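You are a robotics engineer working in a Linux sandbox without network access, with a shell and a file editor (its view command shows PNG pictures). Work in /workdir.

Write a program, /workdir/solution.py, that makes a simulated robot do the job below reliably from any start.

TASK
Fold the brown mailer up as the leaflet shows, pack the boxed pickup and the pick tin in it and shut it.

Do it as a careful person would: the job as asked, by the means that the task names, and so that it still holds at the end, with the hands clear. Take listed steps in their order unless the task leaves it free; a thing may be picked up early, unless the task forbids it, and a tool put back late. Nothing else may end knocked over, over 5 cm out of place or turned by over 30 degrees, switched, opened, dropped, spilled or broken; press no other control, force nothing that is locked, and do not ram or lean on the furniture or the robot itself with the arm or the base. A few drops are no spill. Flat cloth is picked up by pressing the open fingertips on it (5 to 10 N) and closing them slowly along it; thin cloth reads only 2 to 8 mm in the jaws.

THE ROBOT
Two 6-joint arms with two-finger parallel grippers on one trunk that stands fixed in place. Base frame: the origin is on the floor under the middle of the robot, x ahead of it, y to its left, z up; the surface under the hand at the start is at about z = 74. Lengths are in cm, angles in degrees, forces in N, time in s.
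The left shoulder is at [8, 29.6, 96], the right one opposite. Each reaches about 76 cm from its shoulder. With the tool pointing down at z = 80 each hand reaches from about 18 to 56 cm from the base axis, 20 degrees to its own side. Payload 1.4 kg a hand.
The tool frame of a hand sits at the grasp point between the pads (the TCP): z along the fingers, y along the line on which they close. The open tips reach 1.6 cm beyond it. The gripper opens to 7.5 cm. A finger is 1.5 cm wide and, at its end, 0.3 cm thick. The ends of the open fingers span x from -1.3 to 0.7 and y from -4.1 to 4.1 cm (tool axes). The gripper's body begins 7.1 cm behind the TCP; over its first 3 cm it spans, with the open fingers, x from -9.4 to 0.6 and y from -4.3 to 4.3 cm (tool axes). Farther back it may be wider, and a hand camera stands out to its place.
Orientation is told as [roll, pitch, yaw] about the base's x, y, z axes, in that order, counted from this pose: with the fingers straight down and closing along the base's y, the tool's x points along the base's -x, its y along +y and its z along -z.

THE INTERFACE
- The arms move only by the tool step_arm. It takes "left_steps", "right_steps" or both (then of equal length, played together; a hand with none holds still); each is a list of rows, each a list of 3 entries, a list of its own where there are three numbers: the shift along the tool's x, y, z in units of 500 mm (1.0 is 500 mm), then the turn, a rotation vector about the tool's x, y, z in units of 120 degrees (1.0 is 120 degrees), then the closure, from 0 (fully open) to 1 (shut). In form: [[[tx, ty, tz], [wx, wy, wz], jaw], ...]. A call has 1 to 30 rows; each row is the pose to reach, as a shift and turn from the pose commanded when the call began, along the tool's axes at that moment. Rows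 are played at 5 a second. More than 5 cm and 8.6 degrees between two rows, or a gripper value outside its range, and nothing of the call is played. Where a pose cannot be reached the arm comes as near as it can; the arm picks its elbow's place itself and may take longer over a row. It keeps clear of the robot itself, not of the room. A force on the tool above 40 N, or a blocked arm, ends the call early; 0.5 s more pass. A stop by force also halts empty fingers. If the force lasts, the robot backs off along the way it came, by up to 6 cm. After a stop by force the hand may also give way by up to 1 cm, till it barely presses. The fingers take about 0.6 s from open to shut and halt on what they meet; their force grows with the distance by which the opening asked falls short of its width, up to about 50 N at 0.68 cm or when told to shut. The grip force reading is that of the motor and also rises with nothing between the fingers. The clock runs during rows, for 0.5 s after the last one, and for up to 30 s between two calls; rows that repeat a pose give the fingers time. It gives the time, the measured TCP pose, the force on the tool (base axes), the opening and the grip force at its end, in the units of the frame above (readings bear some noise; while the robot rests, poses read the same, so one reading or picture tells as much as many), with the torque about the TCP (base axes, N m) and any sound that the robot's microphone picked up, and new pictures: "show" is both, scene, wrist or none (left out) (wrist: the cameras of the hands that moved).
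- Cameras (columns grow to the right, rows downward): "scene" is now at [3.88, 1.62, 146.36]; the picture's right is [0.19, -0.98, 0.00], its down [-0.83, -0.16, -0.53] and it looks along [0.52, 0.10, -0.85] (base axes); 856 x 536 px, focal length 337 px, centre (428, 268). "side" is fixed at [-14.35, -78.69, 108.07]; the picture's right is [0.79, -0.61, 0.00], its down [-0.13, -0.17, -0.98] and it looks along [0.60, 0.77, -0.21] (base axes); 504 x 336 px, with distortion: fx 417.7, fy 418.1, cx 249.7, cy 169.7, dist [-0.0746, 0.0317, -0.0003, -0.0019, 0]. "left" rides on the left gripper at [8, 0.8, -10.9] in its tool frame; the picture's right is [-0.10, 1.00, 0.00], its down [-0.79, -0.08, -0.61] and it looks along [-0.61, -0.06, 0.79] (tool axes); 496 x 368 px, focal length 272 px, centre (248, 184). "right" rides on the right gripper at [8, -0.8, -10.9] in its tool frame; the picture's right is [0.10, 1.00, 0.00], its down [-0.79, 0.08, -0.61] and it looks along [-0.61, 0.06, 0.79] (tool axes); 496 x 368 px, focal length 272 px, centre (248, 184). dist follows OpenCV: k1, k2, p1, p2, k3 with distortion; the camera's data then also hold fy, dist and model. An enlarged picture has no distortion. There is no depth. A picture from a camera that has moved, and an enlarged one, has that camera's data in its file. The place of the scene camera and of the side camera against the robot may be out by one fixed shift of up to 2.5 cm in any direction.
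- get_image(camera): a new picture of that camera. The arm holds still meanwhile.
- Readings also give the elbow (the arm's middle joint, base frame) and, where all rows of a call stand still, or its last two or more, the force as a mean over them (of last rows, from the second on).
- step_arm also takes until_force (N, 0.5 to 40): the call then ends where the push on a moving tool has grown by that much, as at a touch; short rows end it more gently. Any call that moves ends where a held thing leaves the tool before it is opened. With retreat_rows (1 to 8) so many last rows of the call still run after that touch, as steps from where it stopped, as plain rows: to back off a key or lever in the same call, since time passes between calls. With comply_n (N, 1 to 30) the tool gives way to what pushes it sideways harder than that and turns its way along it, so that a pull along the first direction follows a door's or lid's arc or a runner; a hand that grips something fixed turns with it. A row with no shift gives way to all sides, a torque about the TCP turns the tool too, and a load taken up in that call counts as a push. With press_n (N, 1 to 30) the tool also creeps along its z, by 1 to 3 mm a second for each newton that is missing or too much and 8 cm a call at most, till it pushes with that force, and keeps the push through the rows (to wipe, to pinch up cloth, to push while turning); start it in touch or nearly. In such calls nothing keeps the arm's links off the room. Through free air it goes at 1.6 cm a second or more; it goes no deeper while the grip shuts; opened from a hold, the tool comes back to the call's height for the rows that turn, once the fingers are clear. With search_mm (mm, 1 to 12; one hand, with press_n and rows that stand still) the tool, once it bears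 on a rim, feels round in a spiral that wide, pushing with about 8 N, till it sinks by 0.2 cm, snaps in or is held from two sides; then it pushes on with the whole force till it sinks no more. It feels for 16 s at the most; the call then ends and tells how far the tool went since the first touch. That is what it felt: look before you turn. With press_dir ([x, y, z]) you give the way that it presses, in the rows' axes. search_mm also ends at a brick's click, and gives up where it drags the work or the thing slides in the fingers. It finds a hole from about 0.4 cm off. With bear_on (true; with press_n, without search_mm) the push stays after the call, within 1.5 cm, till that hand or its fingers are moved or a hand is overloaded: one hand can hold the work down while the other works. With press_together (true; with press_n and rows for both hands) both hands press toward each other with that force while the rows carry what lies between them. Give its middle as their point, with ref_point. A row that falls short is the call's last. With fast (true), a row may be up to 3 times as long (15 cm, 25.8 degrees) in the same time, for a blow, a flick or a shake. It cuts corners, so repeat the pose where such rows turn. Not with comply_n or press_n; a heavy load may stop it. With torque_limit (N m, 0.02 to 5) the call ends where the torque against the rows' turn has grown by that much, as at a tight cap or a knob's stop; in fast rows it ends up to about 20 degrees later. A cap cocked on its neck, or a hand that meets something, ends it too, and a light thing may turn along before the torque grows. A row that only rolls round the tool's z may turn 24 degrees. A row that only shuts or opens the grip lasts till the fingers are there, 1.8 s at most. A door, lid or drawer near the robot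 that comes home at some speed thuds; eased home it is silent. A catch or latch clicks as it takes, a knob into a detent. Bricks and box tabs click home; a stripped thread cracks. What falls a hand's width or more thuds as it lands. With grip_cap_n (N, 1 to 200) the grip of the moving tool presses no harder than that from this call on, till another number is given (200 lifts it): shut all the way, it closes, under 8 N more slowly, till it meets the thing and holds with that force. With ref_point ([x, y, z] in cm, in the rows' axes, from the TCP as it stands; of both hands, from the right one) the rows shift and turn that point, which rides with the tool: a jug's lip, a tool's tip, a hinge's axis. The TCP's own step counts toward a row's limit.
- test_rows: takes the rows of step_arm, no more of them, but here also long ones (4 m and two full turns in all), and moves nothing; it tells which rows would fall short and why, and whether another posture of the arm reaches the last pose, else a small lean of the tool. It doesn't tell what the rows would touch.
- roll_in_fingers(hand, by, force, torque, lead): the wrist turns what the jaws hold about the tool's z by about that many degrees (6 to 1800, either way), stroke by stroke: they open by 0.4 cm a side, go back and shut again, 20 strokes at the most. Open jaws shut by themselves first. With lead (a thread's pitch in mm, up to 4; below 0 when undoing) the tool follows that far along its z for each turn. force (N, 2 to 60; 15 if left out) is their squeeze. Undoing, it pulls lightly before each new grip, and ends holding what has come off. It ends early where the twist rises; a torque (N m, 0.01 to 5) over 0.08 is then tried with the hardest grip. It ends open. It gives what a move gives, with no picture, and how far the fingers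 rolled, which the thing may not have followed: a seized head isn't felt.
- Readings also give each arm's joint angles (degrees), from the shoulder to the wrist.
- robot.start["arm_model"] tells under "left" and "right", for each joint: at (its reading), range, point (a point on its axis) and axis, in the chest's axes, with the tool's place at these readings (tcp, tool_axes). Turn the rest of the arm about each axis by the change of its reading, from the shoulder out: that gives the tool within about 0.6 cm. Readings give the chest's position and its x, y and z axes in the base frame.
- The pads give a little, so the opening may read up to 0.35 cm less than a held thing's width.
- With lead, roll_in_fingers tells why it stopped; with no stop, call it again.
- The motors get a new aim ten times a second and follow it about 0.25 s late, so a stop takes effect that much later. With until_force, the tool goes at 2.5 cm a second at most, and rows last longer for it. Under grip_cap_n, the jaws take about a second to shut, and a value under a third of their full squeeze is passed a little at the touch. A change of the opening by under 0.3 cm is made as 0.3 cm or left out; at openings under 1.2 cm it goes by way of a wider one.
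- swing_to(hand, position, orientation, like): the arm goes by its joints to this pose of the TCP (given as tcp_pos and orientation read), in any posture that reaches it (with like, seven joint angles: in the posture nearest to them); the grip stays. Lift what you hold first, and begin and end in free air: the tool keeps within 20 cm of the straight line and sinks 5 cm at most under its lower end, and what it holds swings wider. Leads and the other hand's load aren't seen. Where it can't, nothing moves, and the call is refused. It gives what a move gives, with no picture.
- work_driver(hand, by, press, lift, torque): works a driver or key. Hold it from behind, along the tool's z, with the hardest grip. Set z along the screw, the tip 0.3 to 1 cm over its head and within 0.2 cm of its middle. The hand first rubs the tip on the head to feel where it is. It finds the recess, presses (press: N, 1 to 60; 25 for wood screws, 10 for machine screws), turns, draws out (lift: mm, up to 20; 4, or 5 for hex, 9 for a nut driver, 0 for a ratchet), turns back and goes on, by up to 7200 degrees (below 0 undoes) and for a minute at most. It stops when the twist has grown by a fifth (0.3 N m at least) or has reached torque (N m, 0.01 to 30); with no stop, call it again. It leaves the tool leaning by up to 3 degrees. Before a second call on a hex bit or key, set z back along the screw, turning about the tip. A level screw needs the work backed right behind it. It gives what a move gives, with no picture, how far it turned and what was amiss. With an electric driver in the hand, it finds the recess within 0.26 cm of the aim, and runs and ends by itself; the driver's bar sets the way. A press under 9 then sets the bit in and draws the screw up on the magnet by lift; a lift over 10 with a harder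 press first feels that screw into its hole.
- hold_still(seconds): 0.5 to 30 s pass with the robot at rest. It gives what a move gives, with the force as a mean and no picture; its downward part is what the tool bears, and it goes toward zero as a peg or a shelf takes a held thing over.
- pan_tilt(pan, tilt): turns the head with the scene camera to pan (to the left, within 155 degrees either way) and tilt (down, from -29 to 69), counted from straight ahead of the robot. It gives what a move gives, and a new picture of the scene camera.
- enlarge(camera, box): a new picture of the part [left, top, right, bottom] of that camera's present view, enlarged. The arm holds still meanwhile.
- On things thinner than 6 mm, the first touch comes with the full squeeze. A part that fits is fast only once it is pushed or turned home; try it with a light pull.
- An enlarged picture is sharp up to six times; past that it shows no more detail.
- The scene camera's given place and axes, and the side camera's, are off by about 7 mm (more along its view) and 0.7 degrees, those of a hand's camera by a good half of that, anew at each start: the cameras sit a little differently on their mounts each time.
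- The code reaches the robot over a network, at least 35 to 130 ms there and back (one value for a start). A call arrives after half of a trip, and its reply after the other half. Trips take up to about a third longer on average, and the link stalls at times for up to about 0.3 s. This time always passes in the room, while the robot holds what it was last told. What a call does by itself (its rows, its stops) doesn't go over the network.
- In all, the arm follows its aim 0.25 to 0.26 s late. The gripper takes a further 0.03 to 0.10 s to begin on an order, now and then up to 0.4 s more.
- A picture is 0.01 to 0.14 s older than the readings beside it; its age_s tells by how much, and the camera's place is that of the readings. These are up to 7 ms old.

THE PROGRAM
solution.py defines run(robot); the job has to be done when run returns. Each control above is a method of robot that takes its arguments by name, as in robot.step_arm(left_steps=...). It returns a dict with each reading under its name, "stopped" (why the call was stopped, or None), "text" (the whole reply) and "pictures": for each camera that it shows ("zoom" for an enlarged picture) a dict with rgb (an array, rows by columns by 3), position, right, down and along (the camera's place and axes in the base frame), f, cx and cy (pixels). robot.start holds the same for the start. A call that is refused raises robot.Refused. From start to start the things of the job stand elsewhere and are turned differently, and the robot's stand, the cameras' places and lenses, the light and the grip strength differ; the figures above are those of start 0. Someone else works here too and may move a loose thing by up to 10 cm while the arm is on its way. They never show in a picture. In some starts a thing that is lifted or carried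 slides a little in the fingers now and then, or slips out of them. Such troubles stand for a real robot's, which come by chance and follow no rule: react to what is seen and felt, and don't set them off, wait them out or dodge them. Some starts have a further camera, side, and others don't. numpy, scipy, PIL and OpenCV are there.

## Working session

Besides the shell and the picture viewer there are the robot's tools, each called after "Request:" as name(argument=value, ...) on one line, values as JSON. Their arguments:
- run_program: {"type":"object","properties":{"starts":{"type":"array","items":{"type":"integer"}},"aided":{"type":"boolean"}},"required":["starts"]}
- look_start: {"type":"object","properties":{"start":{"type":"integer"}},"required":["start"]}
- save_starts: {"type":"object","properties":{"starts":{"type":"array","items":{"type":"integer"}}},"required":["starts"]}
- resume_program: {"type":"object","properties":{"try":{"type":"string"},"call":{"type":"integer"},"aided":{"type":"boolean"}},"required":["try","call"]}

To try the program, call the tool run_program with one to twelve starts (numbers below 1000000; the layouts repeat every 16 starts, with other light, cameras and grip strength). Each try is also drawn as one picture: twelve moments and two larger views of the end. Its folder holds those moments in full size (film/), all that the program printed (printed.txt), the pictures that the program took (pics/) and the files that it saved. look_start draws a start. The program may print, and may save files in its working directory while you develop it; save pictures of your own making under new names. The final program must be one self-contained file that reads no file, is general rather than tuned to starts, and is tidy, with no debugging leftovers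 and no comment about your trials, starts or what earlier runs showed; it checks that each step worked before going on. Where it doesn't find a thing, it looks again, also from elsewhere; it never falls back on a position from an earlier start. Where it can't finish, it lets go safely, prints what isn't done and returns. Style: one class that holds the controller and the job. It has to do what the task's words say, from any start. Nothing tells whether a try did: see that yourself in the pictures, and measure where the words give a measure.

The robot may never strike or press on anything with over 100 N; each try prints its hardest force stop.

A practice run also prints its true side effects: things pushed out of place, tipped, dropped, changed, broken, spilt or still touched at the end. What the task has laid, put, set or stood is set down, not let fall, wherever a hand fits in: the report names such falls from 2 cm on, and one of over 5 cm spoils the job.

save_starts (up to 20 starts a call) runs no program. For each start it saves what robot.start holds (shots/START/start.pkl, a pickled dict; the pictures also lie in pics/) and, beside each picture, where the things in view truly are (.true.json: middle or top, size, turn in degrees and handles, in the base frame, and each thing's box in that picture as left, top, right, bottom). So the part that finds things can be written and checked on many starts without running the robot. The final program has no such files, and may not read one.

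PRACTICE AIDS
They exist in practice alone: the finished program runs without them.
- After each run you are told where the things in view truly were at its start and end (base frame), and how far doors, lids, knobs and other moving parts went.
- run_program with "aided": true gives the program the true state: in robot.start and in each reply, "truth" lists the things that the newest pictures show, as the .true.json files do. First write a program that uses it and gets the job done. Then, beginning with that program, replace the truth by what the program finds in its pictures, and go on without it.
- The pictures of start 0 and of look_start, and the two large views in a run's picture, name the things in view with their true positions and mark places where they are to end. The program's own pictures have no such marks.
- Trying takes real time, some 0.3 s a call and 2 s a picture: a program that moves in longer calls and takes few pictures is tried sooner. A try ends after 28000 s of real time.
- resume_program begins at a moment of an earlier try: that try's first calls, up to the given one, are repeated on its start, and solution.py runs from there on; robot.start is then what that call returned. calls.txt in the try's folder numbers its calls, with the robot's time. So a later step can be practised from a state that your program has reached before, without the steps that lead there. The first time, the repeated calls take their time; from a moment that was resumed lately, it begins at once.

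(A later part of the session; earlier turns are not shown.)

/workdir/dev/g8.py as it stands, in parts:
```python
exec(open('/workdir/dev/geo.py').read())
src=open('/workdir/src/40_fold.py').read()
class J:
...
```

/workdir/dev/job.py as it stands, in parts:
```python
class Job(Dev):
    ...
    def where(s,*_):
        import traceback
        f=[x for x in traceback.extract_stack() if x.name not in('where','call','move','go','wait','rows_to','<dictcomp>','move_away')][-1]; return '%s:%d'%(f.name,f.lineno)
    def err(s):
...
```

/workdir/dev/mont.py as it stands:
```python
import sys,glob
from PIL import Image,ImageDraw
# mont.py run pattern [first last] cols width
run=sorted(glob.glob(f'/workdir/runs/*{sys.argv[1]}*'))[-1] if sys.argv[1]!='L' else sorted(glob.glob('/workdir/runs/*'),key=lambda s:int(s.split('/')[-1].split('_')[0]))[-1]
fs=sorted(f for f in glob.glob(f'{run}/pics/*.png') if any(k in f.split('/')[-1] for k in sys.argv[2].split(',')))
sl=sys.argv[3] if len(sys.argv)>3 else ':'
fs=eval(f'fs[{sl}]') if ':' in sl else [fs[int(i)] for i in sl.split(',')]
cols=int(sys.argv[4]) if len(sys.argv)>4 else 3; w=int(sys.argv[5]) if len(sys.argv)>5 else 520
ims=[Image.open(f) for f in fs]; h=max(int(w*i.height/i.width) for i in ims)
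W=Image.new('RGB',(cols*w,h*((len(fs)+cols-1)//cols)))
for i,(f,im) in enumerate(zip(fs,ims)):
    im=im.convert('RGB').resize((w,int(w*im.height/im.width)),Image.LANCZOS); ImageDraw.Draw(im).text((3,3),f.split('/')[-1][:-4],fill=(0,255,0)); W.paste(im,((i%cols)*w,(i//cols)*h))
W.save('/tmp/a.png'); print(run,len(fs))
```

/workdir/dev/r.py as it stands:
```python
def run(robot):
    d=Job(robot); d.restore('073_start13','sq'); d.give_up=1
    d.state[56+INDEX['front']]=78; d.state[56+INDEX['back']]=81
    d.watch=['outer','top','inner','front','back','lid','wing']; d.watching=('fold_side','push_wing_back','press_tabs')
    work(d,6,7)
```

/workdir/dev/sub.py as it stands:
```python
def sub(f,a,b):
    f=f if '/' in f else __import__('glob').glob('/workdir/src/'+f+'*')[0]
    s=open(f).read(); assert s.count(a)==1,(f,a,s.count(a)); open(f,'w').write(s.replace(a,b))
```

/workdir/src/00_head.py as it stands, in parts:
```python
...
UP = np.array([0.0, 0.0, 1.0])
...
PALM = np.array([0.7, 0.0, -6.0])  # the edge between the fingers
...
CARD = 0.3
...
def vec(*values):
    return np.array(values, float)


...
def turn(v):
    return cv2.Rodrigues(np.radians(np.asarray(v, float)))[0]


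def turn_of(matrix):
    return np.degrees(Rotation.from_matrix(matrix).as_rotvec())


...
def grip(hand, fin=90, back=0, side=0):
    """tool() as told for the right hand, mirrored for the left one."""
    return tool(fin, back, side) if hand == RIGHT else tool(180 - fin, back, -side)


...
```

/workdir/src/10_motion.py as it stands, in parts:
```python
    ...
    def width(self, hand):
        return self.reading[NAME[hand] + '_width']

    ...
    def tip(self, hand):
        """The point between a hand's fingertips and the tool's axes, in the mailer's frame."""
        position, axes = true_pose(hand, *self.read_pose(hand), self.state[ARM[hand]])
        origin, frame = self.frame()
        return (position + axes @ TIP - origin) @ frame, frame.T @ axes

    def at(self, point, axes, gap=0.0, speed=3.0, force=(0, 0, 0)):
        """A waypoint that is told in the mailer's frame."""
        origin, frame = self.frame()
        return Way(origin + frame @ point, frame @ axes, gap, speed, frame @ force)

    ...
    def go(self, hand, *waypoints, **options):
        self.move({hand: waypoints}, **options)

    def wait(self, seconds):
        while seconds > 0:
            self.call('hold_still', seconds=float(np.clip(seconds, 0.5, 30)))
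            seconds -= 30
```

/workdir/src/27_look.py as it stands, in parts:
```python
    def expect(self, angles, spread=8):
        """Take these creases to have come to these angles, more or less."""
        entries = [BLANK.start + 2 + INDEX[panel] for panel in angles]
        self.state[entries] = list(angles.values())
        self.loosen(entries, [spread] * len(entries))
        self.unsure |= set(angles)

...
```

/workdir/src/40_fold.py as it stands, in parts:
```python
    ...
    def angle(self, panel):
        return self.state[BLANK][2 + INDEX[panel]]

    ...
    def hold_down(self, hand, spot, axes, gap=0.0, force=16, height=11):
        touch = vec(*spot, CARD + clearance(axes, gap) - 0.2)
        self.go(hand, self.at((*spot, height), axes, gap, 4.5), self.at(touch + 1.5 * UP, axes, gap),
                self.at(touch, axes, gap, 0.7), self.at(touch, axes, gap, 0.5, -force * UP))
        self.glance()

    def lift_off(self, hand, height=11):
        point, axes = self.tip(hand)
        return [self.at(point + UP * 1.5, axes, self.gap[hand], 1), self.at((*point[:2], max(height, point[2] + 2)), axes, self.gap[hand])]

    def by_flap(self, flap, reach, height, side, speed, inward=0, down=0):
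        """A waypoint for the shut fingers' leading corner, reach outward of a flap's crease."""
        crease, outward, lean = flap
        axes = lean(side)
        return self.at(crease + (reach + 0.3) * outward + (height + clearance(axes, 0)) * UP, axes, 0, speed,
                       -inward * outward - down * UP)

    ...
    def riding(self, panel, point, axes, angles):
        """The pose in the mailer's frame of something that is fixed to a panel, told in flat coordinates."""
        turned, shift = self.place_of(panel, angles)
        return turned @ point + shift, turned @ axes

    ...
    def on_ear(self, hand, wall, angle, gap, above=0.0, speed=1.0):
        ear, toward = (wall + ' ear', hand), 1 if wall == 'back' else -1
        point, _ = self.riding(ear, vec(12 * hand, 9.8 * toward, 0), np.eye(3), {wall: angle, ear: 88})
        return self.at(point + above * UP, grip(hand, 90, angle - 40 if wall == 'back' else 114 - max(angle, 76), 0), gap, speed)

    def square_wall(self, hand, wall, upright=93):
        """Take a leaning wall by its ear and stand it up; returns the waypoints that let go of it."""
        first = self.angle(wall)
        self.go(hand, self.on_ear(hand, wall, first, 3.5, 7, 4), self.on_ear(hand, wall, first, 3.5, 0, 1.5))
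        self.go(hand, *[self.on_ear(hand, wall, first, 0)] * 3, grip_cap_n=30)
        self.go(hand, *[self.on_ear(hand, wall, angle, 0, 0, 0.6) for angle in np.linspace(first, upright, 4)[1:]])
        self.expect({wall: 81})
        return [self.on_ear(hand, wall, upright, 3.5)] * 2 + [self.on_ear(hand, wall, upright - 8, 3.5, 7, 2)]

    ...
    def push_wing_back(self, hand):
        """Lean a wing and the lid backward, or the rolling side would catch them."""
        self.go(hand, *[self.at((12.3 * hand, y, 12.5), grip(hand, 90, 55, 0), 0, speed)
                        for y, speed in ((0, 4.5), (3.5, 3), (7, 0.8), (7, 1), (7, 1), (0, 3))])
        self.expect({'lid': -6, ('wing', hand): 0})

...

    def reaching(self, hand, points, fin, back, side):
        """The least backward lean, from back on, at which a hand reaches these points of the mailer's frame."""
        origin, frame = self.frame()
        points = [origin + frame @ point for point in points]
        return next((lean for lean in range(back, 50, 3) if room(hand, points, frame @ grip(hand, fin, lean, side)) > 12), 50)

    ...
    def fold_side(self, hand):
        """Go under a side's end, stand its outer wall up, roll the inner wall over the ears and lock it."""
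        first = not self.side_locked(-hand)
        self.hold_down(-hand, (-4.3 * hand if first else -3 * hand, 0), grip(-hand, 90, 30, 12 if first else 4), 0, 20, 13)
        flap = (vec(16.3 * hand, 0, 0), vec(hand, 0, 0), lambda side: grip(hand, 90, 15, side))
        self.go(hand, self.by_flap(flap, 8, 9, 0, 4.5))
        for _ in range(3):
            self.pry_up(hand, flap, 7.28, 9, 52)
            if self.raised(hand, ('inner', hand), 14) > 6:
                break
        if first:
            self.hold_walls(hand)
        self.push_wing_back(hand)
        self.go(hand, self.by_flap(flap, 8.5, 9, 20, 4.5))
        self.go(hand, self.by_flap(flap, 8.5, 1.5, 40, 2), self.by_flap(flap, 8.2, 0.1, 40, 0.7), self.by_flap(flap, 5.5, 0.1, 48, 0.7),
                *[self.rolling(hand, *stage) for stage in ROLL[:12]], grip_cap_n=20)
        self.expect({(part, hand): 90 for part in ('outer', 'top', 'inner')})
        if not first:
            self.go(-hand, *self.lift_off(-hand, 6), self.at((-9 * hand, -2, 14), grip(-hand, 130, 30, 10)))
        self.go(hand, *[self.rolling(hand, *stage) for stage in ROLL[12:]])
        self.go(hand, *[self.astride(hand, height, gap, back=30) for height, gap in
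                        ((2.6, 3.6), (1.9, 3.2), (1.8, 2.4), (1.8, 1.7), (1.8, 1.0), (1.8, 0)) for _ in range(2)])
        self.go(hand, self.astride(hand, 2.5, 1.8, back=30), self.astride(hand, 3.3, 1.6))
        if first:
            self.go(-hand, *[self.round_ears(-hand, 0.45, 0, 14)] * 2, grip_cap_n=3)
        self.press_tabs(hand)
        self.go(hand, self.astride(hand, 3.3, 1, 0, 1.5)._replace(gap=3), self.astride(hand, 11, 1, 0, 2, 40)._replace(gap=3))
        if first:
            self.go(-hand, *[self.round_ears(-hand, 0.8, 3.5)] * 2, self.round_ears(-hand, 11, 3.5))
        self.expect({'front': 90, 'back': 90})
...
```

```bash
cd /workdir; cat > /tmp/p.py <<'E'
exec(open('/workdir/dev/sub.py').read())
s=open('/workdir/src/40_fold.py').read()
a=s.index("    def square_wall"); b=s.index("    def reaching")
s=s[:a]+'''    def square_wall(self, hand, wall, ease=0):
        """Take a leaning wall by its ear, stand it up until the ear meets the floor, and ease it back by
        so many degrees; returns the waypoints that let go of it."""
        first = self.angle(wall)
        self.go(hand, self.on_ear(hand, wall, first, 3.5, 7, 4), self.on_ear(hand, wall, first, 3.5, 0, 1.5))
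        self.go(hand, *[self.on_ear(hand, wall, first, 0)] * 4, grip_cap_n=30)
        self.go(hand, *[self.on_ear(hand, wall, angle, 0, 0, 0.6) for angle in np.linspace(first, 97, 4)[1:]])
        (point, axes), outward = self.tip(hand), 1 if wall == 'front' else -1
        crease, asked, eased = vec(0, -5.64 * outward, CARD / 2), 0, 0
        while eased < ease - 0.8 and asked < 2.5 * ease:
            asked += ease - eased
            swing = turn([outward * asked, 0, 0])
            self.go(hand, self.at(crease + swing @ (point - crease), swing @ axes, 0, 0.3))
            eased = outward * turn_of(self.tip(hand)[1] @ axes.T)[0]
        self.expect({wall: 80})
        return [self.at(*self.tip(hand), 3.5)] * 2 + [self.on_ear(hand, wall, 85, 3.5, 7, 2)]

    def round_ears(self, hand, height, gap, force=0, speed=1.5):
        """A waypoint with both ears of a side between the jaws."""
        return self.at((9 * hand, 0.5, height), grip(hand, 90, 32, 0), gap, speed, -force * UP)

    def hold_walls(self, hand):
        """Stand both walls all but upright, and have the other hand keep them so by the two ears of its
        side. Leaning out, they raise the ears against the side's top; leaning in, they stand under it."""
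        self.go(hand, *self.square_wall(hand, 'front'))
        letting_go = self.square_wall(hand, 'back', 5)
        self.go(-hand, *self.lift_off(-hand, 9), self.round_ears(-hand, 9, 4), self.round_ears(-hand, 1.5, 4),
                self.round_ears(-hand, 0.45, 4, 0, 0.5), self.round_ears(-hand, 0.45, 4, 4, 0.5))
        self.go(-hand, *[self.round_ears(-hand, 0.45, 0, 4)] * 5, grip_cap_n=4)
        self.go(-hand, self.round_ears(-hand, 0.45, 0, 14, 0.4))
        self.go(hand, *letting_go)
        letting_go = self.square_wall(hand, 'front', 5)
        self.go(-hand, *[self.round_ears(-hand, 0.45, 0, 14)] * 2, grip_cap_n=12)
        self.go(hand, *letting_go)
        self.expect({'front': 87, 'back': 87})

    def flatten_wing(self, hand):
        """Pinch a wing flat with the lid, or the rolling side would catch it."""
        def by_wing(aside, gap, speed=2.0):
            return self.at(*self.riding('lid', vec(hand * aside, 16.5, 0), turn([-90, 0, 0]) @ grip(hand, 180, 65, 0), {}), gap, speed)

        self.go(hand, by_wing(18, 6, 4.5), by_wing(7.1, 6))
        self.go(hand, *[by_wing(7.1, 0)] * 5, grip_cap_n=15)
        self.go(hand, *[by_wing(7.1, 6)] * 3, by_wing(18, 6, 3))
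        self.expect({('wing', hand): 0})

    def astride(self, hand, height, gap, force=0, speed=0.6, back=49):
        """A waypoint with the fingers on both faces of a side and the palm over its top."""
        point = (hand * (9.5 - max(gap, 1) / 2), np.interp(back, (30, 49), (-0.8, 3)), height)
        return self.at(point, grip(hand, 90, back, 0), gap, speed, -force * UP)._replace(part=PALM)

    def press_tabs(self, hand):
        """With a light pinch on a rolled side, press on its top with the palm until the tabs click home."""
        self.go(hand, *[self.astride(hand, 3.3, 0)] * 3, grip_cap_n=4)
        before = self.clicks
        for force in (8, 15, 21, 27):
            if self.clicks == before:
                self.go(hand, *[self.astride(hand, 2.6, 0, force)] * 3)
        if self.clicks > before:
            self.go(hand, *[self.astride(hand, 2.6, 1.3, 18)] * 3)
        self.go(hand, self.astride(hand, 3.2, self.gap[hand], 0, 1.5))
        return self.clicks > before

'''+s[b:]
s=s.replace("""        self.push_wing_back(hand)
        self.go(hand, self.by_flap(flap, 8.5, 9, 20, 4.5))
""","""            self.go(hand, self.by_flap(flap, 8.5, 9, 20, 4.5))
""")
s=s.replace("""        self.hold_down(-hand, (-4.3 * hand if first else -3 * hand, 0), grip(-hand, 90, 30, 12 if first else 4), 0, 20, 13)
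""","""        self.hold_down(-hand, (-4.3 * hand, 0) if first else (-3 * hand, 0.5), grip(-hand, 90, 30, 12 if first else 4), 0, 20, 13)
        if self.angle(('wing', hand)) > 3:
            self.flatten_wing(hand)
""")
s=s.replace("(1.8, 1.0), (1.8, 0)) for _ in range(2)])","(1.8, 1.0), (1.8, 0), (1.8, 0)) for _ in range(3)])")
open('/workdir/src/40_fold.py','w').write(s)
E
python3 /tmp/p.py; sed -i "s/'push_wing_back',/'flatten_wing','square_wall','hold_walls',/" dev/r.py;  sed -i "s/work(d,6,7)/work(d,6,6); d.watching=('press_tabs',); work(d,7)/" dev/r.py; dev/mk r
```

```text
(no output)
```

Request:
resume_program(try="073_start13", call=206, aided=true)

```text
start 13: the program ran to its end; ended at 553 s after 98 calls; force stops 0; side effects: none; picture: runs/082_start13/film.png
truly, at the start (base frame, cm): brown mailer middle [35.2, -3.3, 74.1], turned -79.0 degrees; boxed pickup middle [46.8, 24.4, 75.3], turned -12.0 degrees; brown mailer inside top [35.6, -3.2, 74.3], turned -79.0 degrees; pick tin middle [36.5, -35.6, 74.8], turned 139.0 degrees; brown mailer left outer wall middle [32.9, 9.3, 74.1], turned to -0.0 degrees (shut 90.0, open 0.0); brown mailer left wall top middle [32.2, 13.0, 74.1], turned to 0.0 degrees (shut 90.0, open 0.0); brown mailer left front ear middle [24.3, 6.4, 74.1], turned to -0.0 degrees (shut 90.0, open 0.0); brown mailer left inner wall middle [31.5, 16.6, 74.1], turned to 0.0 degrees (shut 90.0, open 0.0); brown mailer left back ear middle [41.9, 9.6, 74.1], turned to 0.0 degrees (shut 90.0, open 0.0); brown mailer front wall middle [26.3, -5.0, 74.1], turned to 0.0 degrees (shut 90.0, open 0.0); brown mailer back wall middle [44.2, -1.6, 74.1], turned to -0.0 degrees (shut 90.0, open 0.0); brown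 mailer right wall top middle [38.3, -19.6, 74.1], turned to 0.0 degrees (shut 90.0, open 0.0); brown mailer right inner wall middle [38.9, -23.3, 74.1], turned to 0.0 degrees (shut 90.0, open 0.0); brown mailer right front ear middle [28.5, -16.3, 74.1], turned to -0.0 degrees (shut 90.0, open 0.0); brown mailer right outer wall middle [37.6, -15.9, 74.1], turned to -0.0 degrees (shut 90.0, open 0.0); brown mailer left lid wing middle [51.0, 10.6, 74.1], turned to 0.0 degrees (shut 90.0, open 0.0)
truly, at the end (base frame, cm): brown mailer middle [41.2, 0.6, 74.1], turned -78.0 degrees; boxed pickup middle [41.4, 42.5, 75.3], turned 20.0 degrees; brown mailer inside top [41.6, 0.7, 74.3], turned -78.0 degrees; pick tin middle [41.5, -40.0, 74.8], turned 129.0 degrees; brown mailer left lid wing middle [48.1, 13.1, 85.9], turned to -0.3 degrees (shut 90.0, open 0.0); brown mailer right wall top middle [44.2, -13.5, 79.1], turned to 42.1 degrees (shut 90.0, open 0.0); brown mailer right inner wall middle [43.6, -10.7, 81.2], turned to 65.8 degrees (shut 90.0, open 0.0); brown mailer left inner wall middle [36.9, 20.5, 74.2], turned to 0.1 degrees (shut 90.0, open 0.0); brown mailer left wall top middle [37.7, 16.8, 74.2], turned to 0.3 degrees (shut 90.0, open 0.0); brown mailer right front ear middle [38.4, -9.3, 78.2], turned to 88.0 degrees (shut 90.0, open 0.0); brown mailer right lid wing middle [49.7, -6.2, 86.4], turned to 84.6 degrees (shut 90.0, open 0.0); brown mailer left front ear middle [34.6, 8.7, 78.2], turned to 84.4 degrees (shut 90.0, open 0.0); brown mailer right outer wall middle [43.7, -11.0, 76.5], turned to 42.2 degrees (shut 90.0, open 0.0); brown mailer left back ear middle [43.8, 10.6, 78.2], turned to 84.7 degrees (shut 90.0, open 0.0); brown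 mailer left outer wall middle [38.5, 13.1, 74.1], turned to -0.0 degrees (shut 90.0, open 0.0); brown mailer right back ear middle [47.7, -7.5, 78.2], turned to 83.7 degrees (shut 90.0, open 0.0)
truly, parts that move: brown mailer left outer wall turns from 90 (shut) to 0 (open) degrees: -0 at the start, -0 to 3 on the way, -0 at the end; brown mailer left wall top turns from 90 (shut) to 0 (open) degrees: 0 at the start, 0 to 0.5 on the way, 0.3 at the end; brown mailer left front ear turns from 90 (shut) to 0 (open) degrees: -0 at the start, -0 to 90.8 on the way, 84.4 at the end; brown mailer left inner wall turns from 90 (shut) to 0 (open) degrees: 0 at the start, 0 to 0.2 on the way, 0.1 at the end; brown mailer left back ear turns from 90 (shut) to 0 (open) degrees: 0 at the start, 0 to 91 on the way, 84.7 at the end; brown mailer front wall turns from 90 (shut) to 0 (open) degrees: 0 at the start, 0 to 92.4 on the way, 65.5 at the end; brown mailer back wall turns from 90 (shut) to 0 (open) degrees: -0 at the start, -0 to 92.4 on the way, 66.7 at the end; brown mailer right wall top turns from 90 (shut) to 0 (open) degrees: 0 at the start, 0 to 75.4 on the way, 42.1 at the end
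```

```bash
cd /workdir; dev/l | sed 's/Ro=-\?0 Rt=-\?[012] //'
```

```text
== runs/082_start13
   210 flatten_wing:1057 R [ 7.1  7.3 10.6] F [-0. -2.  0.] w 5.98 Ri=-0 front=78.2 back=80.0 lid=3 Rw=13  
   212 flatten_wing:1058 R [ 7.1  7.4 10.7] F [ 0. -1. -0.] w 3.36 Ri=-0 front=78.2 back=83.5 lid=4 Rw=11  
   214 flatten_wing:1059 R [17.9  7.5 11.1] F [-2. -5.  1.] w 5.95 Ri=-0 front=78.2 back=81.5 lid=4 Rw=11  
   216 fold_side:1160 R [24.6  0.1  9.1] F [ 0.  3. -0.] w 0.7 Ri=-0 front=78.2 back=81.5 lid=4 Rw=11  
  pried Ri 15/14
   223 square_wall:1020 R [ 9.1 -3.5  4.9] F [-1. -0.  2.] w 3.49 Ri=14 front=78.2 back=81.5 lid=4 Rw=11  
   225 square_wall:1021 R [ 8.9 -3.5  4.9] F [ 1. -1. -0.] w 0.22 Ri=14 front=77.7 back=81.3 lid=4 Rw=11  
   227 square_wall:1022 R [ 9.1 -2.3  4.2] F [ 1. -6.  6.] w 0.22 Ri=14 front=92.4 back=81.3 lid=4 Rw=11  
   229 hold_walls:1040 R [ 9.  -2.9 11.5] F [-1.  2. -0.] w 3.52 Ri=14 front=78.3 back=81.3 lid=4 Rw=11  
   231 square_wall:1020 R [9.  3.5 5. ] F [-0. -0.  2.] w 3.52 Ri=14 front=78.3 back=81.3 lid=4 Rw=11  
   233 square_wall:1021 R [9.1 3.5 4.9] F [-0. -1.  1.] w 0.22 Ri=14 front=78.3 back=80.6 lid=4 Rw=11  
   235 square_wall:1022 R [8.9 2.5 4.3] F [0. 3. 2.] w 0.26 Ri=14 front=78.3 back=92.4 lid=-1 Rw=11  
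   237 square_wall:1028 R [9.1 3.  4.6] F [ 0. -0.  1.] w 0.22 Ri=14 front=78.3 back=87.9 lid=1 Rw=11  
   239 hold_walls:1042 L [-9.   0.6  0.5] F [-3. -3.  7.] w 4.0 Ri=14 front=78.6 back=87.7 lid=1 Rw=11  
   241 hold_walls:1044 L [-8.9  0.6  0.5] F [-2. -3.  8.] w 0.29 Ri=14 front=78.3 back=87.6 lid=1 Rw=11  
   243 hold_walls:1045 L [-9.1  0.4  0.3] F [ 2.  3. 19.] w 0.29 Ri=14 front=78.2 back=87.6 lid=1 Rw=11  
   245 hold_walls:1046 R [ 9.1  3.1 11.5] F [ 1. -1. -2.] w 3.52 Ri=14 front=78.3 back=87.7 lid=1 Rw=11  
   247 square_wall:1020 R [ 9.2 -3.3  4.9] F [0. 1. 2.] w 3.52 Ri=14 front=78.3 back=87.8 lid=1 Rw=11  
   249 square_wall:1021 R [ 9.  -3.2  4.8] F [ 0. -1.  1.] w 0.22 Ri=14 front=78.2 back=87.8 lid=1 Rw=11  
   251 square_wall:1022 R [ 9.  -2.3  4.3] F [ 1. -4.  8.] w 0.22 Ri=14 front=87.5 back=87.8 lid=1 Rw=11 off -0.2 0.0 2 
   253 square_wall:1028 R [ 9.  -2.7  4.5] F [-1.  1.  2.] w 0.22 Ri=14 front=83.4 back=87.8 lid=1 Rw=11 off -0.2 0.0 2 
   255 hold_walls:1048 L [-9.   0.5  0.3] F [-1. -1. 17.] w 0.29 Ri=14 front=83.4 back=87.9 lid=1 Rw=11 off -0.2 0.0 2 
   257 hold_walls:1049 R [ 9.  -2.9 11.4] F [-1.  2. -1.] w 3.52 Ri=14 front=81.8 back=87.8 lid=1 Rw=11 off -0.2 0.0 2 
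   259 fold_side:1167 R [25.2  0.2  9.4] F [ 1.  0. -0.] w 0.0 Ri=14 front=81.8 back=87.8 lid=1 Rw=11  
   262 fold_side:1168 R [ 8.  -1.   4.9] F [ 1. -2.  2.] w 6.62 Ro=86 Rt=75 Ri=37 front=81.8 back=87.6 lid=1 Rw=107 off -0.3 -0.1 1 
   264 fold_side:1173 R [ 7.6 -0.8  4.3] F [ 2. -3.  3.] w 4.58 Ro=87 Rt=70 Ri=64 front=81.9 back=87.6 lid=1 Rw=133 off -0.3 -0.1 1 
   266 fold_side:1174 R [ 8.8 -0.5  1.9] F [-1. -1.  1.] w 0.86 Ro=90 Rt=72 Ri=108 front=82.3 back=87.5 lid=1 Rw=128 off -0.3 -0.1 1 
   268 fold_side:1176 R [8.5 2.7 3. ] F [ 0. -2. -0.] w 1.5 Ro=90 Rt=67 Ri=106 front=82.2 back=87.5 lid=1 Rw=126 off -0.3 0.0 1 
   270 fold_side:1178 L [-9.2  0.5  0.3] F [ 0.  1. 18.] w 0.29 Ro=90 Rt=68 Ri=106 front=82.1 back=87.5 lid=1 Rw=126 off -0.3 0.0 1 
   272 press_tabs:1069 R [8.8 2.8 3. ] F [-2.  0.  0.] w 0.86 Ro=90 Rt=69 Ri=111 front=82.1 back=87.5 lid=1 Rw=120 off -0.3 0.0 1 
   274 press_tabs:1073 R [8.9 3.1 2.8] F [  2. -10.  20.] w 0.86 Ro=90 Rt=69 Ri=111 front=82.2 back=87.4 lid=1 Rw=119 off -0.3 0.1 2 
   276 press_tabs:1073 R [8.9 3.  2.7] F [ 0. -8. 19.] w 0.86 Ro=90 Rt=69 Ri=111 front=82.2 back=87.4 lid=1 Rw=119 off -0.3 0.1 2 
   278 press_tabs:1073 R [9.  2.8 2.5] F [  3. -12.  25.] w 0.86 Ro=90 Rt=69 Ri=111 front=82.2 back=87.4 lid=1 Rw=119 off -0.3 0.1 2 
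   280 press_tabs:1073 R [9.2 2.7 2.2] F [-2. -8. 24.] w 0.86 Ro=90 Rt=69 Ri=111 front=82.2 back=87.4 lid=1 Rw=118 off -0.3 0.1 2 
   282 press_tabs:1076 R [8.8 3.1 3.1] F [-0. -0. -0.] w 0.86 Ro=90 Rt=69 Ri=111 front=82.3 back=87.5 lid=1 Rw=119 off -0.3 0.1 2 
   284 fold_side:1180 R [ 9.2  1.2 10.8] F [-1.  0. -2.] w 2.94 Ro=59 Rt=44 Ri=68 front=82.3 back=87.4 lid=1 Rw=100 off -0.3 0.1 2 
   286 fold_side:1182 L [-9.   0.5 10.9] F [-1.  0. -2.] w 3.49 Ro=51 Rt=42 Ri=66 front=78.4 back=79.8 lid=-7 Rw=86 off -0.5 0.1 2 
fold_sideR 290 (38.6 0.5 -86)    front=78 back=79 lid=-5 Rfe=92/88! Rw=90/86! Ro=53 Rt=39/42! Ri=73/66! Lfe=93/84!
NOT DONE the right side is not locked
  upset the right side is not locked w 7.49 7.49
  MOVED 294 glance:1544 err -2.5 -0.4 -8.7
  upset the mailer has moved w 0.0 7.49
IK 295 left slack -7 [ -3.   8.  70. 178.   8.  71.]
  SHORT 296 withdraw:1367 left hand ou(row 7: joint 4 at its end (1 is at the shoulder); short by 1.3 cm and 0.0 degrees)
fold_sideL 302 (41.2 0.6 -78)    front=66 tuck=5 Rfe=92/88! Rbe=90/84! Rw=90/85! Ro=45 Rt=36/42! Ri=70/66! Lfe=84 Lw=-5/-0!
NOT DONE the left side is not locked
  upset the left side is not locked w 7.46 7.49
```

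```bash
cd /workdir; python3 dev/mont.py L zoom 0,1,2 3 500; grep -n "gripper_force\|width" runs/082_start13/printed.txt | head -3; sed -n '247,256p' runs/082_start13/calls.txt
```

```text
/workdir/runs/082_start13 3
247 460.1 s enlarge
248 462.9 s step_arm
249 463.0 s enlarge
250 464.8 s step_arm
251 464.9 s enlarge
252 466.1 s step_arm
253 466.2 s enlarge
254 467.1 s step_arm
255 467.2 s enlarge
256 469.0 s step_arm
```

View /tmp/a.png

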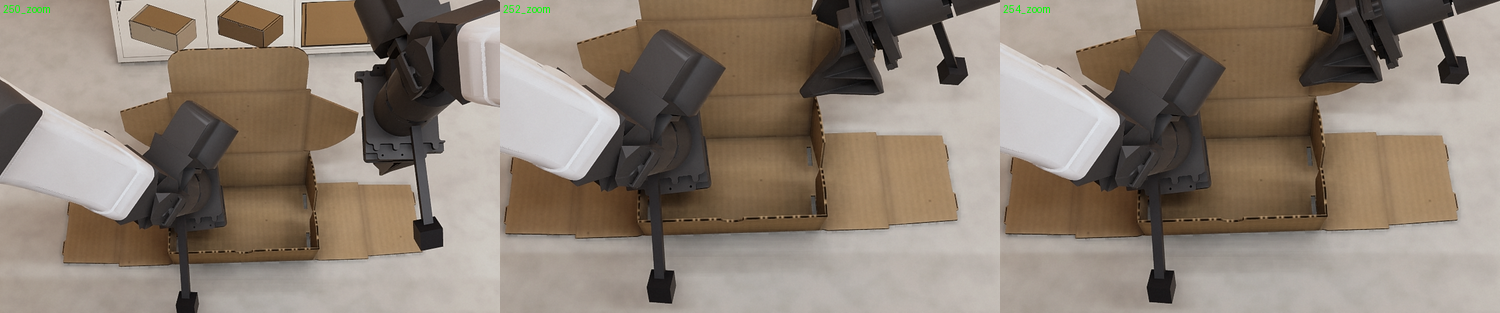

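```bash
cd /workdir; sed -n '207,214p;222,226p;238,241p' runs/082_start13/calls.txt | tr '\n' ';'; cat runs/059*/log.txt | head -12 | cut -c1-150; grep -n "by_lid_side\|grip_cap" dev/e36.py | head
```

```text
207 401.8 s step_arm;208 401.9 s enlarge;209 406.4 s step_arm;210 406.5 s enlarge;211 409.9 s step_arm;212 410.0 s enlarge;213 412.2 s step_arm;214 412.2 s enlarge;222 429.9 s step_arm;223 430.0 s enlarge;224 432.6 s step_arm;225 432.7 s enlarge;226 434.7 s step_arm;238 450.4 s step_arm;239 450.4 s enlarge;240 454.3 s step_arm;241 454.3 s enlarge;side       t=485 [37.7, 0.7, 74.1] -84.0 0 front=91 back=90 lid=-2 tuck=-1 Rfe=90 Rbe=90 Rw=9 Ro=90 Rt=89 Ri=90 Lfe=90 Lbe=90 Lw=-1 Lo=90 Lt=91 Li=89
w 5.22
over       t=495 [37.7, 0.7, 74.1] -84.0 0 front=91 back=90 lid=-2 tuck=-1 Rfe?=90 Rbe=90 Rw=9 Ro=90 Rt=89 Ri=90 Lfe?=90 Lbe?=90 Lw?=-1 Lo=90 Lt=91 Li
     right tip [ 3.07 -0.29  8.95] lag [-0.13 -0.19 -0.1 ] rot [-0.2  0.   0. ] F [ 2.5 -2.9 -0.5] w 5.22
down       t=498 [37.7, 0.7, 74.1] -84.0 0 front=91 back=90 lid=-2 tuck?=-1 Rfe?=90 Rbe=90 Rw=9 Ro=90 Rt=89 Ri=90 Lfe?=90 Lbe?=90 Lw=-1 Lo=90 Lt=91 Li
     right tip [ 3.23 -0.15  0.91] lag [ 0.03 -0.05  0.07] rot [-0.2 -0.2 -0.1] F [0.7 0.  1.5] w 5.22
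    fit ['0.84', '0.94', '0.85']
pick tin   t=503 [37.6, 0.7, 74.1] -84.0 0 front?=91 back?=90 lid=-2 tuck=-1 Rfe?=90 Rbe=90 Rw=9 Ro=90 Rt=89 Ri=90 Lfe=90 Lbe?=90 Lw=-1 Lo=90 Lt=91 Li
{'name': 'pick tin', 'centre': [37.9, -2.4, 75.1], 'size': [5.4, 5.4, 1.7], 'yaw': 144.0, 'tilt': 0, 'foot_top_z': [74.3, 76.0]}
w 4.99
over       t=514 [37.6, 0.7, 74.1] -84.0 0 front=91 back=90 lid=-2 tuck=-1 Rfe?=90 Rbe=90 Rw?=9 Ro=90 Rt=89 Ri=90 Lfe?=90 Lbe?=90 Lw=-1 Lo=90 Lt=91 Li
     left tip [-3.42 -0.65  9.66] lag [-0.22 -0.46 -0.03] rot [-0.7  0.3 -0.2] F [-2.8 -1.7 -1.3] w 4.99
3:    d.go(-h,d.by_lid_side(-h,18,4,4.5),d.by_lid_side(-h,7.1,4)); d.go(-h,*[d.by_lid_side(-h,7.1,0)]*2,grip_cap_n=40)
7:        d.move({h:[d.behind_tuck(h,a,push=F)],-h:[d.by_lid_side(-h,7.1,0,force=-.7*F*on)]})
9:    d.move({h:[d.behind_tuck(h,a) for a in (110,90,70,55)],-h:[d.by_lid_side(-h,7.1,0)]}); d.peek('rest')
11:    d.go(-h,*[d.by_lid_side(-h,7.1,3)]*3,d.by_lid_side(-h,18,3)); d.park(); d.sync('tuck'); d.ckpt('tuck')
13:        d.go(-h,d.by_front_wall(-h,12,3,4.5,-3),d.by_front_wall(-h,8.3,3),d.by_front_wall(-h,4.8,3)); d.go(-h,*[d.by_front_wall(-h,4.8,0)]*2,grip_cap_n=25); d.go(-h,d.by_front_wall(-h,4.8,0,force=6))
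20:    w=d.over_corner(h,-6,13,6.2,0,0,2); d.go(h,w._replace(point=w.point+vec(-5,-14*h,2),speed=4.5),w._replace(speed=4),grip_cap_n=20)
```

```bash
cd /workdir; cat > /tmp/p.py <<'E'
exec(open('/workdir/dev/sub.py').read())
sub('10',"    def wait(",'''    def shut(self, hand, way, force):
        """Close the jaws at a waypoint until they rest, which takes a while on card that gives."""
        for _ in range(6):
            before = self.width(hand)
            self.go(hand, *[way._replace(gap=0)] * 3, grip_cap_n=force)
            if before - self.width(hand) < 0.15 or self.width(hand) < CARD + 0.1:
                break

    def wait(''')
s=open('/workdir/src/40_fold.py').read()
a=s.index("    def square_wall"); b=s.index("    def astride")
s=s[:a]+'''    def square_wall(self, hand, wall):
        """Take a leaning wall by its ear and stand it up until the ear meets the floor; returns the
        waypoints that let go of it."""
        first = self.angle(wall)
        self.go(hand, self.on_ear(hand, wall, first, 3.5, 7, 4), self.on_ear(hand, wall, first, 3.5, 0, 1.5))
        self.shut(hand, self.on_ear(hand, wall, first, 0), 30)
        path = [self.on_ear(hand, wall, angle, 0, 0, 0.6) for angle in np.linspace(first, 98, 4)[1:]]
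        self.go(hand, *path, path[-1]._replace(force=-7 * UP))
        self.expect({wall: 80})
        return [self.at(*self.tip(hand)), *[self.at(*self.tip(hand), 3.5)] * 2, self.on_ear(hand, wall, 85, 3.5, 7, 2)]

    def round_ears(self, hand, height, gap, force=0, speed=1.5):
        """A waypoint with both ears of a side between the jaws."""
        return self.at((9 * hand, 0.3, height), grip(hand, 90, 29, 0), gap, speed, -force * UP)

    def hold_walls(self, hand):
        """Stand both walls upright and have the other hand keep them so, by the two ears of its side:
        as they lean, their ears stand too high for a side to be rolled over them."""
        self.go(hand, *self.square_wall(hand, 'front'))
        letting_go = self.square_wall(hand, 'back')
        self.go(-hand, *self.lift_off(-hand, 9), self.round_ears(-hand, 9, 4), self.round_ears(-hand, 1.4, 4))
        self.shut(-hand, self.round_ears(-hand, 1.4, 0), 4)
        self.go(-hand, self.round_ears(-hand, 0.6, 0, 0, 0.4), self.round_ears(-hand, 0.6, 0, 10, 0.4))
        self.go(hand, *letting_go)
        letting_go = self.square_wall(hand, 'front')
        self.shut(-hand, self.round_ears(-hand, 0.6, 0, 14), 15)
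        self.go(hand, *letting_go)
        self.expect({'front': 91, 'back': 91})

    def flatten_wing(self, hand):
        """Pinch a wing flat with the lid, or the rolling side would catch it."""
        def by_wing(aside, gap, speed=2.0):
            return self.at(*self.riding('lid', vec(hand * aside, 16, 0), turn([-90, 0, 0]) @ grip(hand, 180, 65, 0), {}), gap, speed)

        self.go(hand, by_wing(18, 6, 4.5), by_wing(7.6, 6))
        self.shut(hand, by_wing(7.6, 0), 40)
        self.go(hand, *[by_wing(7.6, 6)] * 2, by_wing(18, 6, 3))
        self.expect({('wing', hand): 0})

'''+s[b:]
s=s.replace("""        self.go(hand, *[self.astride(hand, 3.3, 0)] * 3, grip_cap_n=4)
        before =""","""        before =""")
s=s.replace("""(1.8, 1.0), (1.8, 0), (1.8, 0)) for _ in range(3)])""","""(1.8, 1.0)) for _ in range(2)])
        self.shut(hand, self.astride(hand, 1.8, 0, back=30), 20)""")
s=s.replace("""        if first:
            self.go(-hand, *[self.round_ears(-hand, 0.45, 0, 14)] * 2, grip_cap_n=3)
""","""        self.shut(hand, self.astride(hand, 3.3, 0), 5)
        if first:
            self.go(-hand, self.round_ears(-hand, 0.9, 0), *[self.round_ears(-hand, 0.9, 3.5)] * 2, self.round_ears(-hand, 11, 3.5))
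""")
s=s.replace("""        if first:
            self.go(-hand, *[self.round_ears(-hand, 0.8, 3.5)] * 2, self.round_ears(-hand, 11, 3.5))
""","")
open('/workdir/src/40_fold.py','w').write(s)
sub('/workdir/dev/job.py',"'where','call','move','go',","'where','call','move','go','shut',")
E
python3 /tmp/p.py; sed -i "s/'square_wall',//" dev/r.py;  sed -i "s/work(d,6,6); d.watching=('press_tabs',); work(d,7)/work(d,6,6); d.watching=('press_tabs',); d.side_locked(1) and work(d,7)/" dev/r.py; dev/mk r
```

```text
(no output)
```

Request:
resume_program(try="073_start13", call=206, aided=true)

```text
start 13: the program ran to its end; ended at 586 s after 111 calls; force stops 0; side effects: none; picture: runs/083_start13/film.png
truly, at the start (base frame, cm): brown mailer middle [35.2, -3.3, 74.1], turned -79.0 degrees; boxed pickup middle [46.8, 24.4, 75.3], turned -12.0 degrees; brown mailer inside top [35.6, -3.2, 74.3], turned -79.0 degrees; pick tin middle [36.5, -35.6, 74.8], turned 139.0 degrees; brown mailer left outer wall middle [32.9, 9.3, 74.1], turned to -0.0 degrees (shut 90.0, open 0.0); brown mailer left wall top middle [32.2, 13.0, 74.1], turned to 0.0 degrees (shut 90.0, open 0.0); brown mailer left front ear middle [24.3, 6.4, 74.1], turned to -0.0 degrees (shut 90.0, open 0.0); brown mailer left inner wall middle [31.5, 16.6, 74.1], turned to 0.0 degrees (shut 90.0, open 0.0); brown mailer left back ear middle [41.9, 9.6, 74.1], turned to 0.0 degrees (shut 90.0, open 0.0); brown mailer front wall middle [26.3, -5.0, 74.1], turned to 0.0 degrees (shut 90.0, open 0.0); brown mailer back wall middle [44.2, -1.6, 74.1], turned to -0.0 degrees (shut 90.0, open 0.0); brown mailer right wall top middle [38.3, -19.6, 74.1], turned to 0.0 degrees (shut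 90.0, open 0.0); brown mailer right inner wall middle [38.9, -23.3, 74.1], turned to 0.0 degrees (shut 90.0, open 0.0); brown mailer right front ear middle [28.5, -16.3, 74.1], turned to -0.0 degrees (shut 90.0, open 0.0); brown mailer right outer wall middle [37.6, -15.9, 74.1], turned to -0.0 degrees (shut 90.0, open 0.0); brown mailer left lid wing middle [51.0, 10.6, 74.1], turned to 0.0 degrees (shut 90.0, open 0.0)
truly, at the end (base frame, cm): brown mailer middle [41.1, 1.5, 79.5], turned -85.0 degrees; boxed pickup middle [41.4, 42.5, 75.3], turned 20.0 degrees; brown mailer inside top [41.4, 1.5, 79.2], turned -85.0 degrees; pick tin middle [41.5, -40.0, 74.8], turned 129.0 degrees; brown mailer left wall top middle [45.5, 15.5, 81.3], turned to 32.6 degrees (shut 90.0, open 0.0); brown mailer left front ear middle [42.8, 10.8, 84.3], turned to 87.3 degrees (shut 90.0, open 0.0); brown mailer left outer wall middle [42.8, 13.2, 80.4], turned to 51.6 degrees (shut 90.0, open 0.0); brown mailer left inner wall middle [47.4, 12.6, 81.8], turned to 70.9 degrees (shut 90.0, open 0.0); brown mailer right wall top middle [47.5, -11.9, 81.2], turned to 49.1 degrees (shut 90.0, open 0.0); brown mailer right front ear middle [44.2, -7.4, 84.3], turned to 86.1 degrees (shut 90.0, open 0.0); brown mailer right outer wall middle [44.5, -9.9, 80.3], turned to 48.5 degrees (shut 90.0, open 0.0); brown mailer right inner wall middle [48.6, -8.6, 81.7], turned to 62.6 degrees (shut 90.0, open 0.0); brown mailer left back ear middle [45.2, 11.1, 76.9], turned to 84.7 degrees (shut 90.0, open 0.0); brown mailer front wall middle [42.4, 1.6, 86.6], turned to 78.8 degrees (shut 90.0, open 0.0); brown mailer left lid wing middle [54.3, 13.3, 74.4], turned to -0.4 degrees (shut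 90.0, open 0.0); brown mailer right lid wing middle [55.9, -5.8, 77.0], turned to 84.7 degrees (shut 90.0, open 0.0)
truly, parts that move: brown mailer left outer wall turns from 90 (shut) to 0 (open) degrees: -0 at the start, -0 to 90.4 on the way, 51.6 at the end; brown mailer left wall top turns from 90 (shut) to 0 (open) degrees: 0 at the start, 0 to 58.8 on the way, 32.6 at the end; brown mailer left front ear turns from 90 (shut) to 0 (open) degrees: -0 at the start, -0 to 97.3 on the way, 87.3 at the end; brown mailer left inner wall turns from 90 (shut) to 0 (open) degrees: 0 at the start, 0 to 123.5 on the way, 70.9 at the end; brown mailer left back ear turns from 90 (shut) to 0 (open) degrees: 0 at the start, 0 to 90.1 on the way, 84.7 at the end; brown mailer front wall turns from 90 (shut) to 0 (open) degrees: 0 at the start, 0 to 92.4 on the way, 78.8 at the end; brown mailer back wall turns from 90 (shut) to 0 (open) degrees: -0 at the start, -0 to 92.4 on the way, 76.1 at the end; brown mailer right wall top turns from 90 (shut) to 0 (open) degrees: 0 at the start, -2.8 to 89.3 on the way, 49.1 at the end
```

```bash
cd /workdir; dev/l | sed 's/Ro=-\?0 Rt=-\?[012] //'
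```

```text
== runs/083_start13
   210 flatten_wing:1058 R [ 7.5  7.3 10.2] F [ 1.  3. -1.] w 5.98 Ri=-0 front=78.2 back=80.0 lid=3 Rw=13  
   212 flatten_wing:1059 R [ 7.4  7.4 10.3] F [0. 4. 0.] w 0.26 Ri=-0 front=78.2 back=79.1 lid=6 Rw=0  
   214 flatten_wing:1060 R [18.   7.4 10.5] F [-2. -5.  1.] w 5.98 Ri=-0 front=78.2 back=79.0 lid=4 Rw=8  
   216 fold_side:1160 R [24.6  0.2  9.2] F [ 0. -4. -1.] w 0.0 Ri=-0 front=78.2 back=79.0 lid=4 Rw=8  
  pried Ri 16/14
   226 hold_walls:1042 R [ 9.1 -2.9 11.6] F [-1.  2. -0.] w 3.52 Ri=14 front=78.3 back=78.9 lid=4 Rw=8  
   231 hold_walls:1044 L [-8.9  0.3  1.5] F [-0. -0.  1.] w 4.06 Ri=14 front=78.2 back=92.4 lid=-1 Rw=8  
   233 hold_walls:1045 L [-9.   0.4  1.4] F [0. 0. 0.] w 0.29 Ri=14 front=78.2 back=92.4 lid=-1 Rw=8  
   235 hold_walls:1046 L [-9.   0.4  0.5] F [ 0. -1.  7.] w 0.29 Ri=14 front=85.5 back=92.4 lid=-1 Rw=8  
   237 hold_walls:1047 R [ 9.1  3.1 11.4] F [-1.  0. -3.] w 3.52 Ri=14 front=85.9 back=92.4 lid=-0 Rw=8  
   242 hold_walls:1049 L [-9.   0.3  0.3] F [ 3.  1. 13.] w 0.29 Ri=14 front=92.4 back=87.9 lid=-0 Rw=8 off 0.1 0.4 1 
   244 hold_walls:1050 R [ 9.1 -2.9 11.5] F [-2.  2. -0.] w 3.52 Ri=14 front=92.4 back=87.9 lid=1 Rw=8 off 0.1 0.4 1 
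   246 fold_side:1167 R [25.2  0.4  9.5] F [-1. -0.  2.] w 0.0 Ri=14 front=92.4 back=87.9 lid=1 Rw=8 off 0.1 0.4 1 
   249 fold_side:1168 R [ 7.3 -0.6  5.8] F [ 6. -6. 12.] w 6.62 Ro=88 Rt=70 Ri=24 front=92.2 back=87.7 lid=1 Rw=105  
   251 fold_side:1173 R [ 7.3 -0.5  4.5] F [ 1. -2.  6.] w 4.7 Ro=88 Rt=89 Ri=39 front=91.1 back=87.5 lid=1 Rw=132  
   253 fold_side:1174 R [ 8.4 -0.2  2.1] F [ 0. -3.  8.] w 2.08 Ro=89 Rt=85 Ri=82 front=91.1 back=87.5 lid=1 Rw=133  
   255 fold_side:1176 R [ 8.4 -0.3  2.1] F [ 1. -4.  6.] w 2.05 Ro=89 Rt=84 Ri=83 front=91.1 back=87.5 lid=1 Rw=132  
   257 fold_side:1177 R [8.6 2.2 2.6] F [ 0. -2.  1.] w 1.63 Ro=89 Rt=73 Ri=100 front=91.0 back=87.4 lid=1 Rw=107 off -0.4 1.3 5 
   259 fold_side:1178 R [8.7 2.3 2.7] F [-2. -1. -0.] w 1.38 Ro=90 Rt=70 Ri=105 front=91.0 back=87.4 lid=1 Rw=104 off -0.4 1.3 5 
   261 fold_side:1178 R [8.7 2.3 2.7] F [-2. -2. -0.] w 1.34 Ro=90 Rt=70 Ri=105 front=91.0 back=87.4 lid=1 Rw=104 off -0.4 1.3 5 
   263 fold_side:1180 L [-9.1  0.5 10.9] F [-1. -1. -2.] w 3.49 Ro=90 Rt=70 Ri=106 front=89.9 back=82.2 lid=-9 Rw=86 off -0.1 2.1 3 
   265 press_tabs:1073 R [9.  2.7 2.2] F [ 1. -2.  7.] w 1.28 Ro=90 Rt=70 Ri=106 front=86.0 back=82.2 lid=-9 Rw=85 off -0.0 2.1 2 
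   267 press_tabs:1073 R [9.  2.5 1.9] F [1. 0. 7.] w 1.28 Ro=90 Rt=70 Ri=106 front=85.3 back=82.2 lid=-9 Rw=85 off -0.0 2.1 2 
   269 press_tabs:1073 R [9.1 2.4 1.8] F [ 1. -0. 14.] w 1.28 Ro=90 Rt=70 Ri=106 front=85.3 back=82.2 lid=-9 Rw=85 off -0.0 2.1 2 
   271 press_tabs:1073 R [9.3 2.1 1.6] F [ 1. -1. 24.] w 1.28 Ro=90 Rt=70 Ri=107 front=85.2 back=82.2 lid=-9 Rw=85 off -0.0 2.1 2 
   273 press_tabs:1076 R [9.  2.9 2.9] F [0. 0. 0.] w 1.22 Ro=90 Rt=70 Ri=107 front=85.2 back=82.2 lid=-9 Rw=85 off 0.1 2.5 1 tilt 2
   275 fold_side:1182 R [ 9.1  1.4 10.9] F [-1. -0. -3.] w 3.04 Ro=90 Rt=70 Ri=107 front=85.2 back=82.2 lid=-9 Rw=85 off -0.0 2.4 1 
fold_sideR 280 (40.9 0.1 -87)    front=85 back=78 lid=-0 Rw=89/85! Ro=90 Rt=95/70! Ri=88/107! Lfe=93/89!
END 280 [[41.5, -40.0, 74.8], [41.4, 42.5, 75.3]]
  pried Li 16/15
   301 press_tabs:1073 L [-9.3  2.4  2.1] F [-2. -3. 12.] w 0.83 Lo=90 Lt=58 Li=122 front=80.5 back=80.6 lid=-9 Lw=-0 off -0.5 2.9 -1 
   303 press_tabs:1073 L [-9.4  2.5  2. ] F [ 1. -3. 17.] w 0.83 Lo=90 Lt=58 Li=121 front=80.5 back=80.7 lid=-9 Lw=-0 off -0.5 2.9 -1 
   305 press_tabs:1073 L [-9.5  2.3  1.9] F [-0. -4. 23.] w 0.83 Lo=90 Lt=58 Li=121 front=80.5 back=80.8 lid=-9 Lw=-0 off -0.5 2.9 -1 
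   307 press_tabs:1073 L [-9.6  2.2  1.6] F [-2. -4. 25.] w 0.83 Lo=90 Lt=59 Li=121 front=80.4 back=80.8 lid=-9 Lw=-0 off -0.4 2.9 -1 
   309 press_tabs:1076 L [-9.2  2.8  2.9] F [0. 0. 1.] w 0.83 Lo=90 Lt=59 Li=121 front=80.4 back=80.9 lid=-9 Lw=-0 off -0.3 3.1 -1 
fold_sideL 315 (41.1 1.5 -85) err 7.4 1.4 -0.8 fit [0.3 0.2 0. ] TILT front=78 back=115 lid=-5 Rfe=92/86! Ro=91/48! Rt=95/49! Ri=88/63! Lfe=92/87! Lo=62/52! Lt=16/33! Li=24/71!
NOT DONE the left side is not locked
  upset the left side is not locked w 7.49 7.49
```

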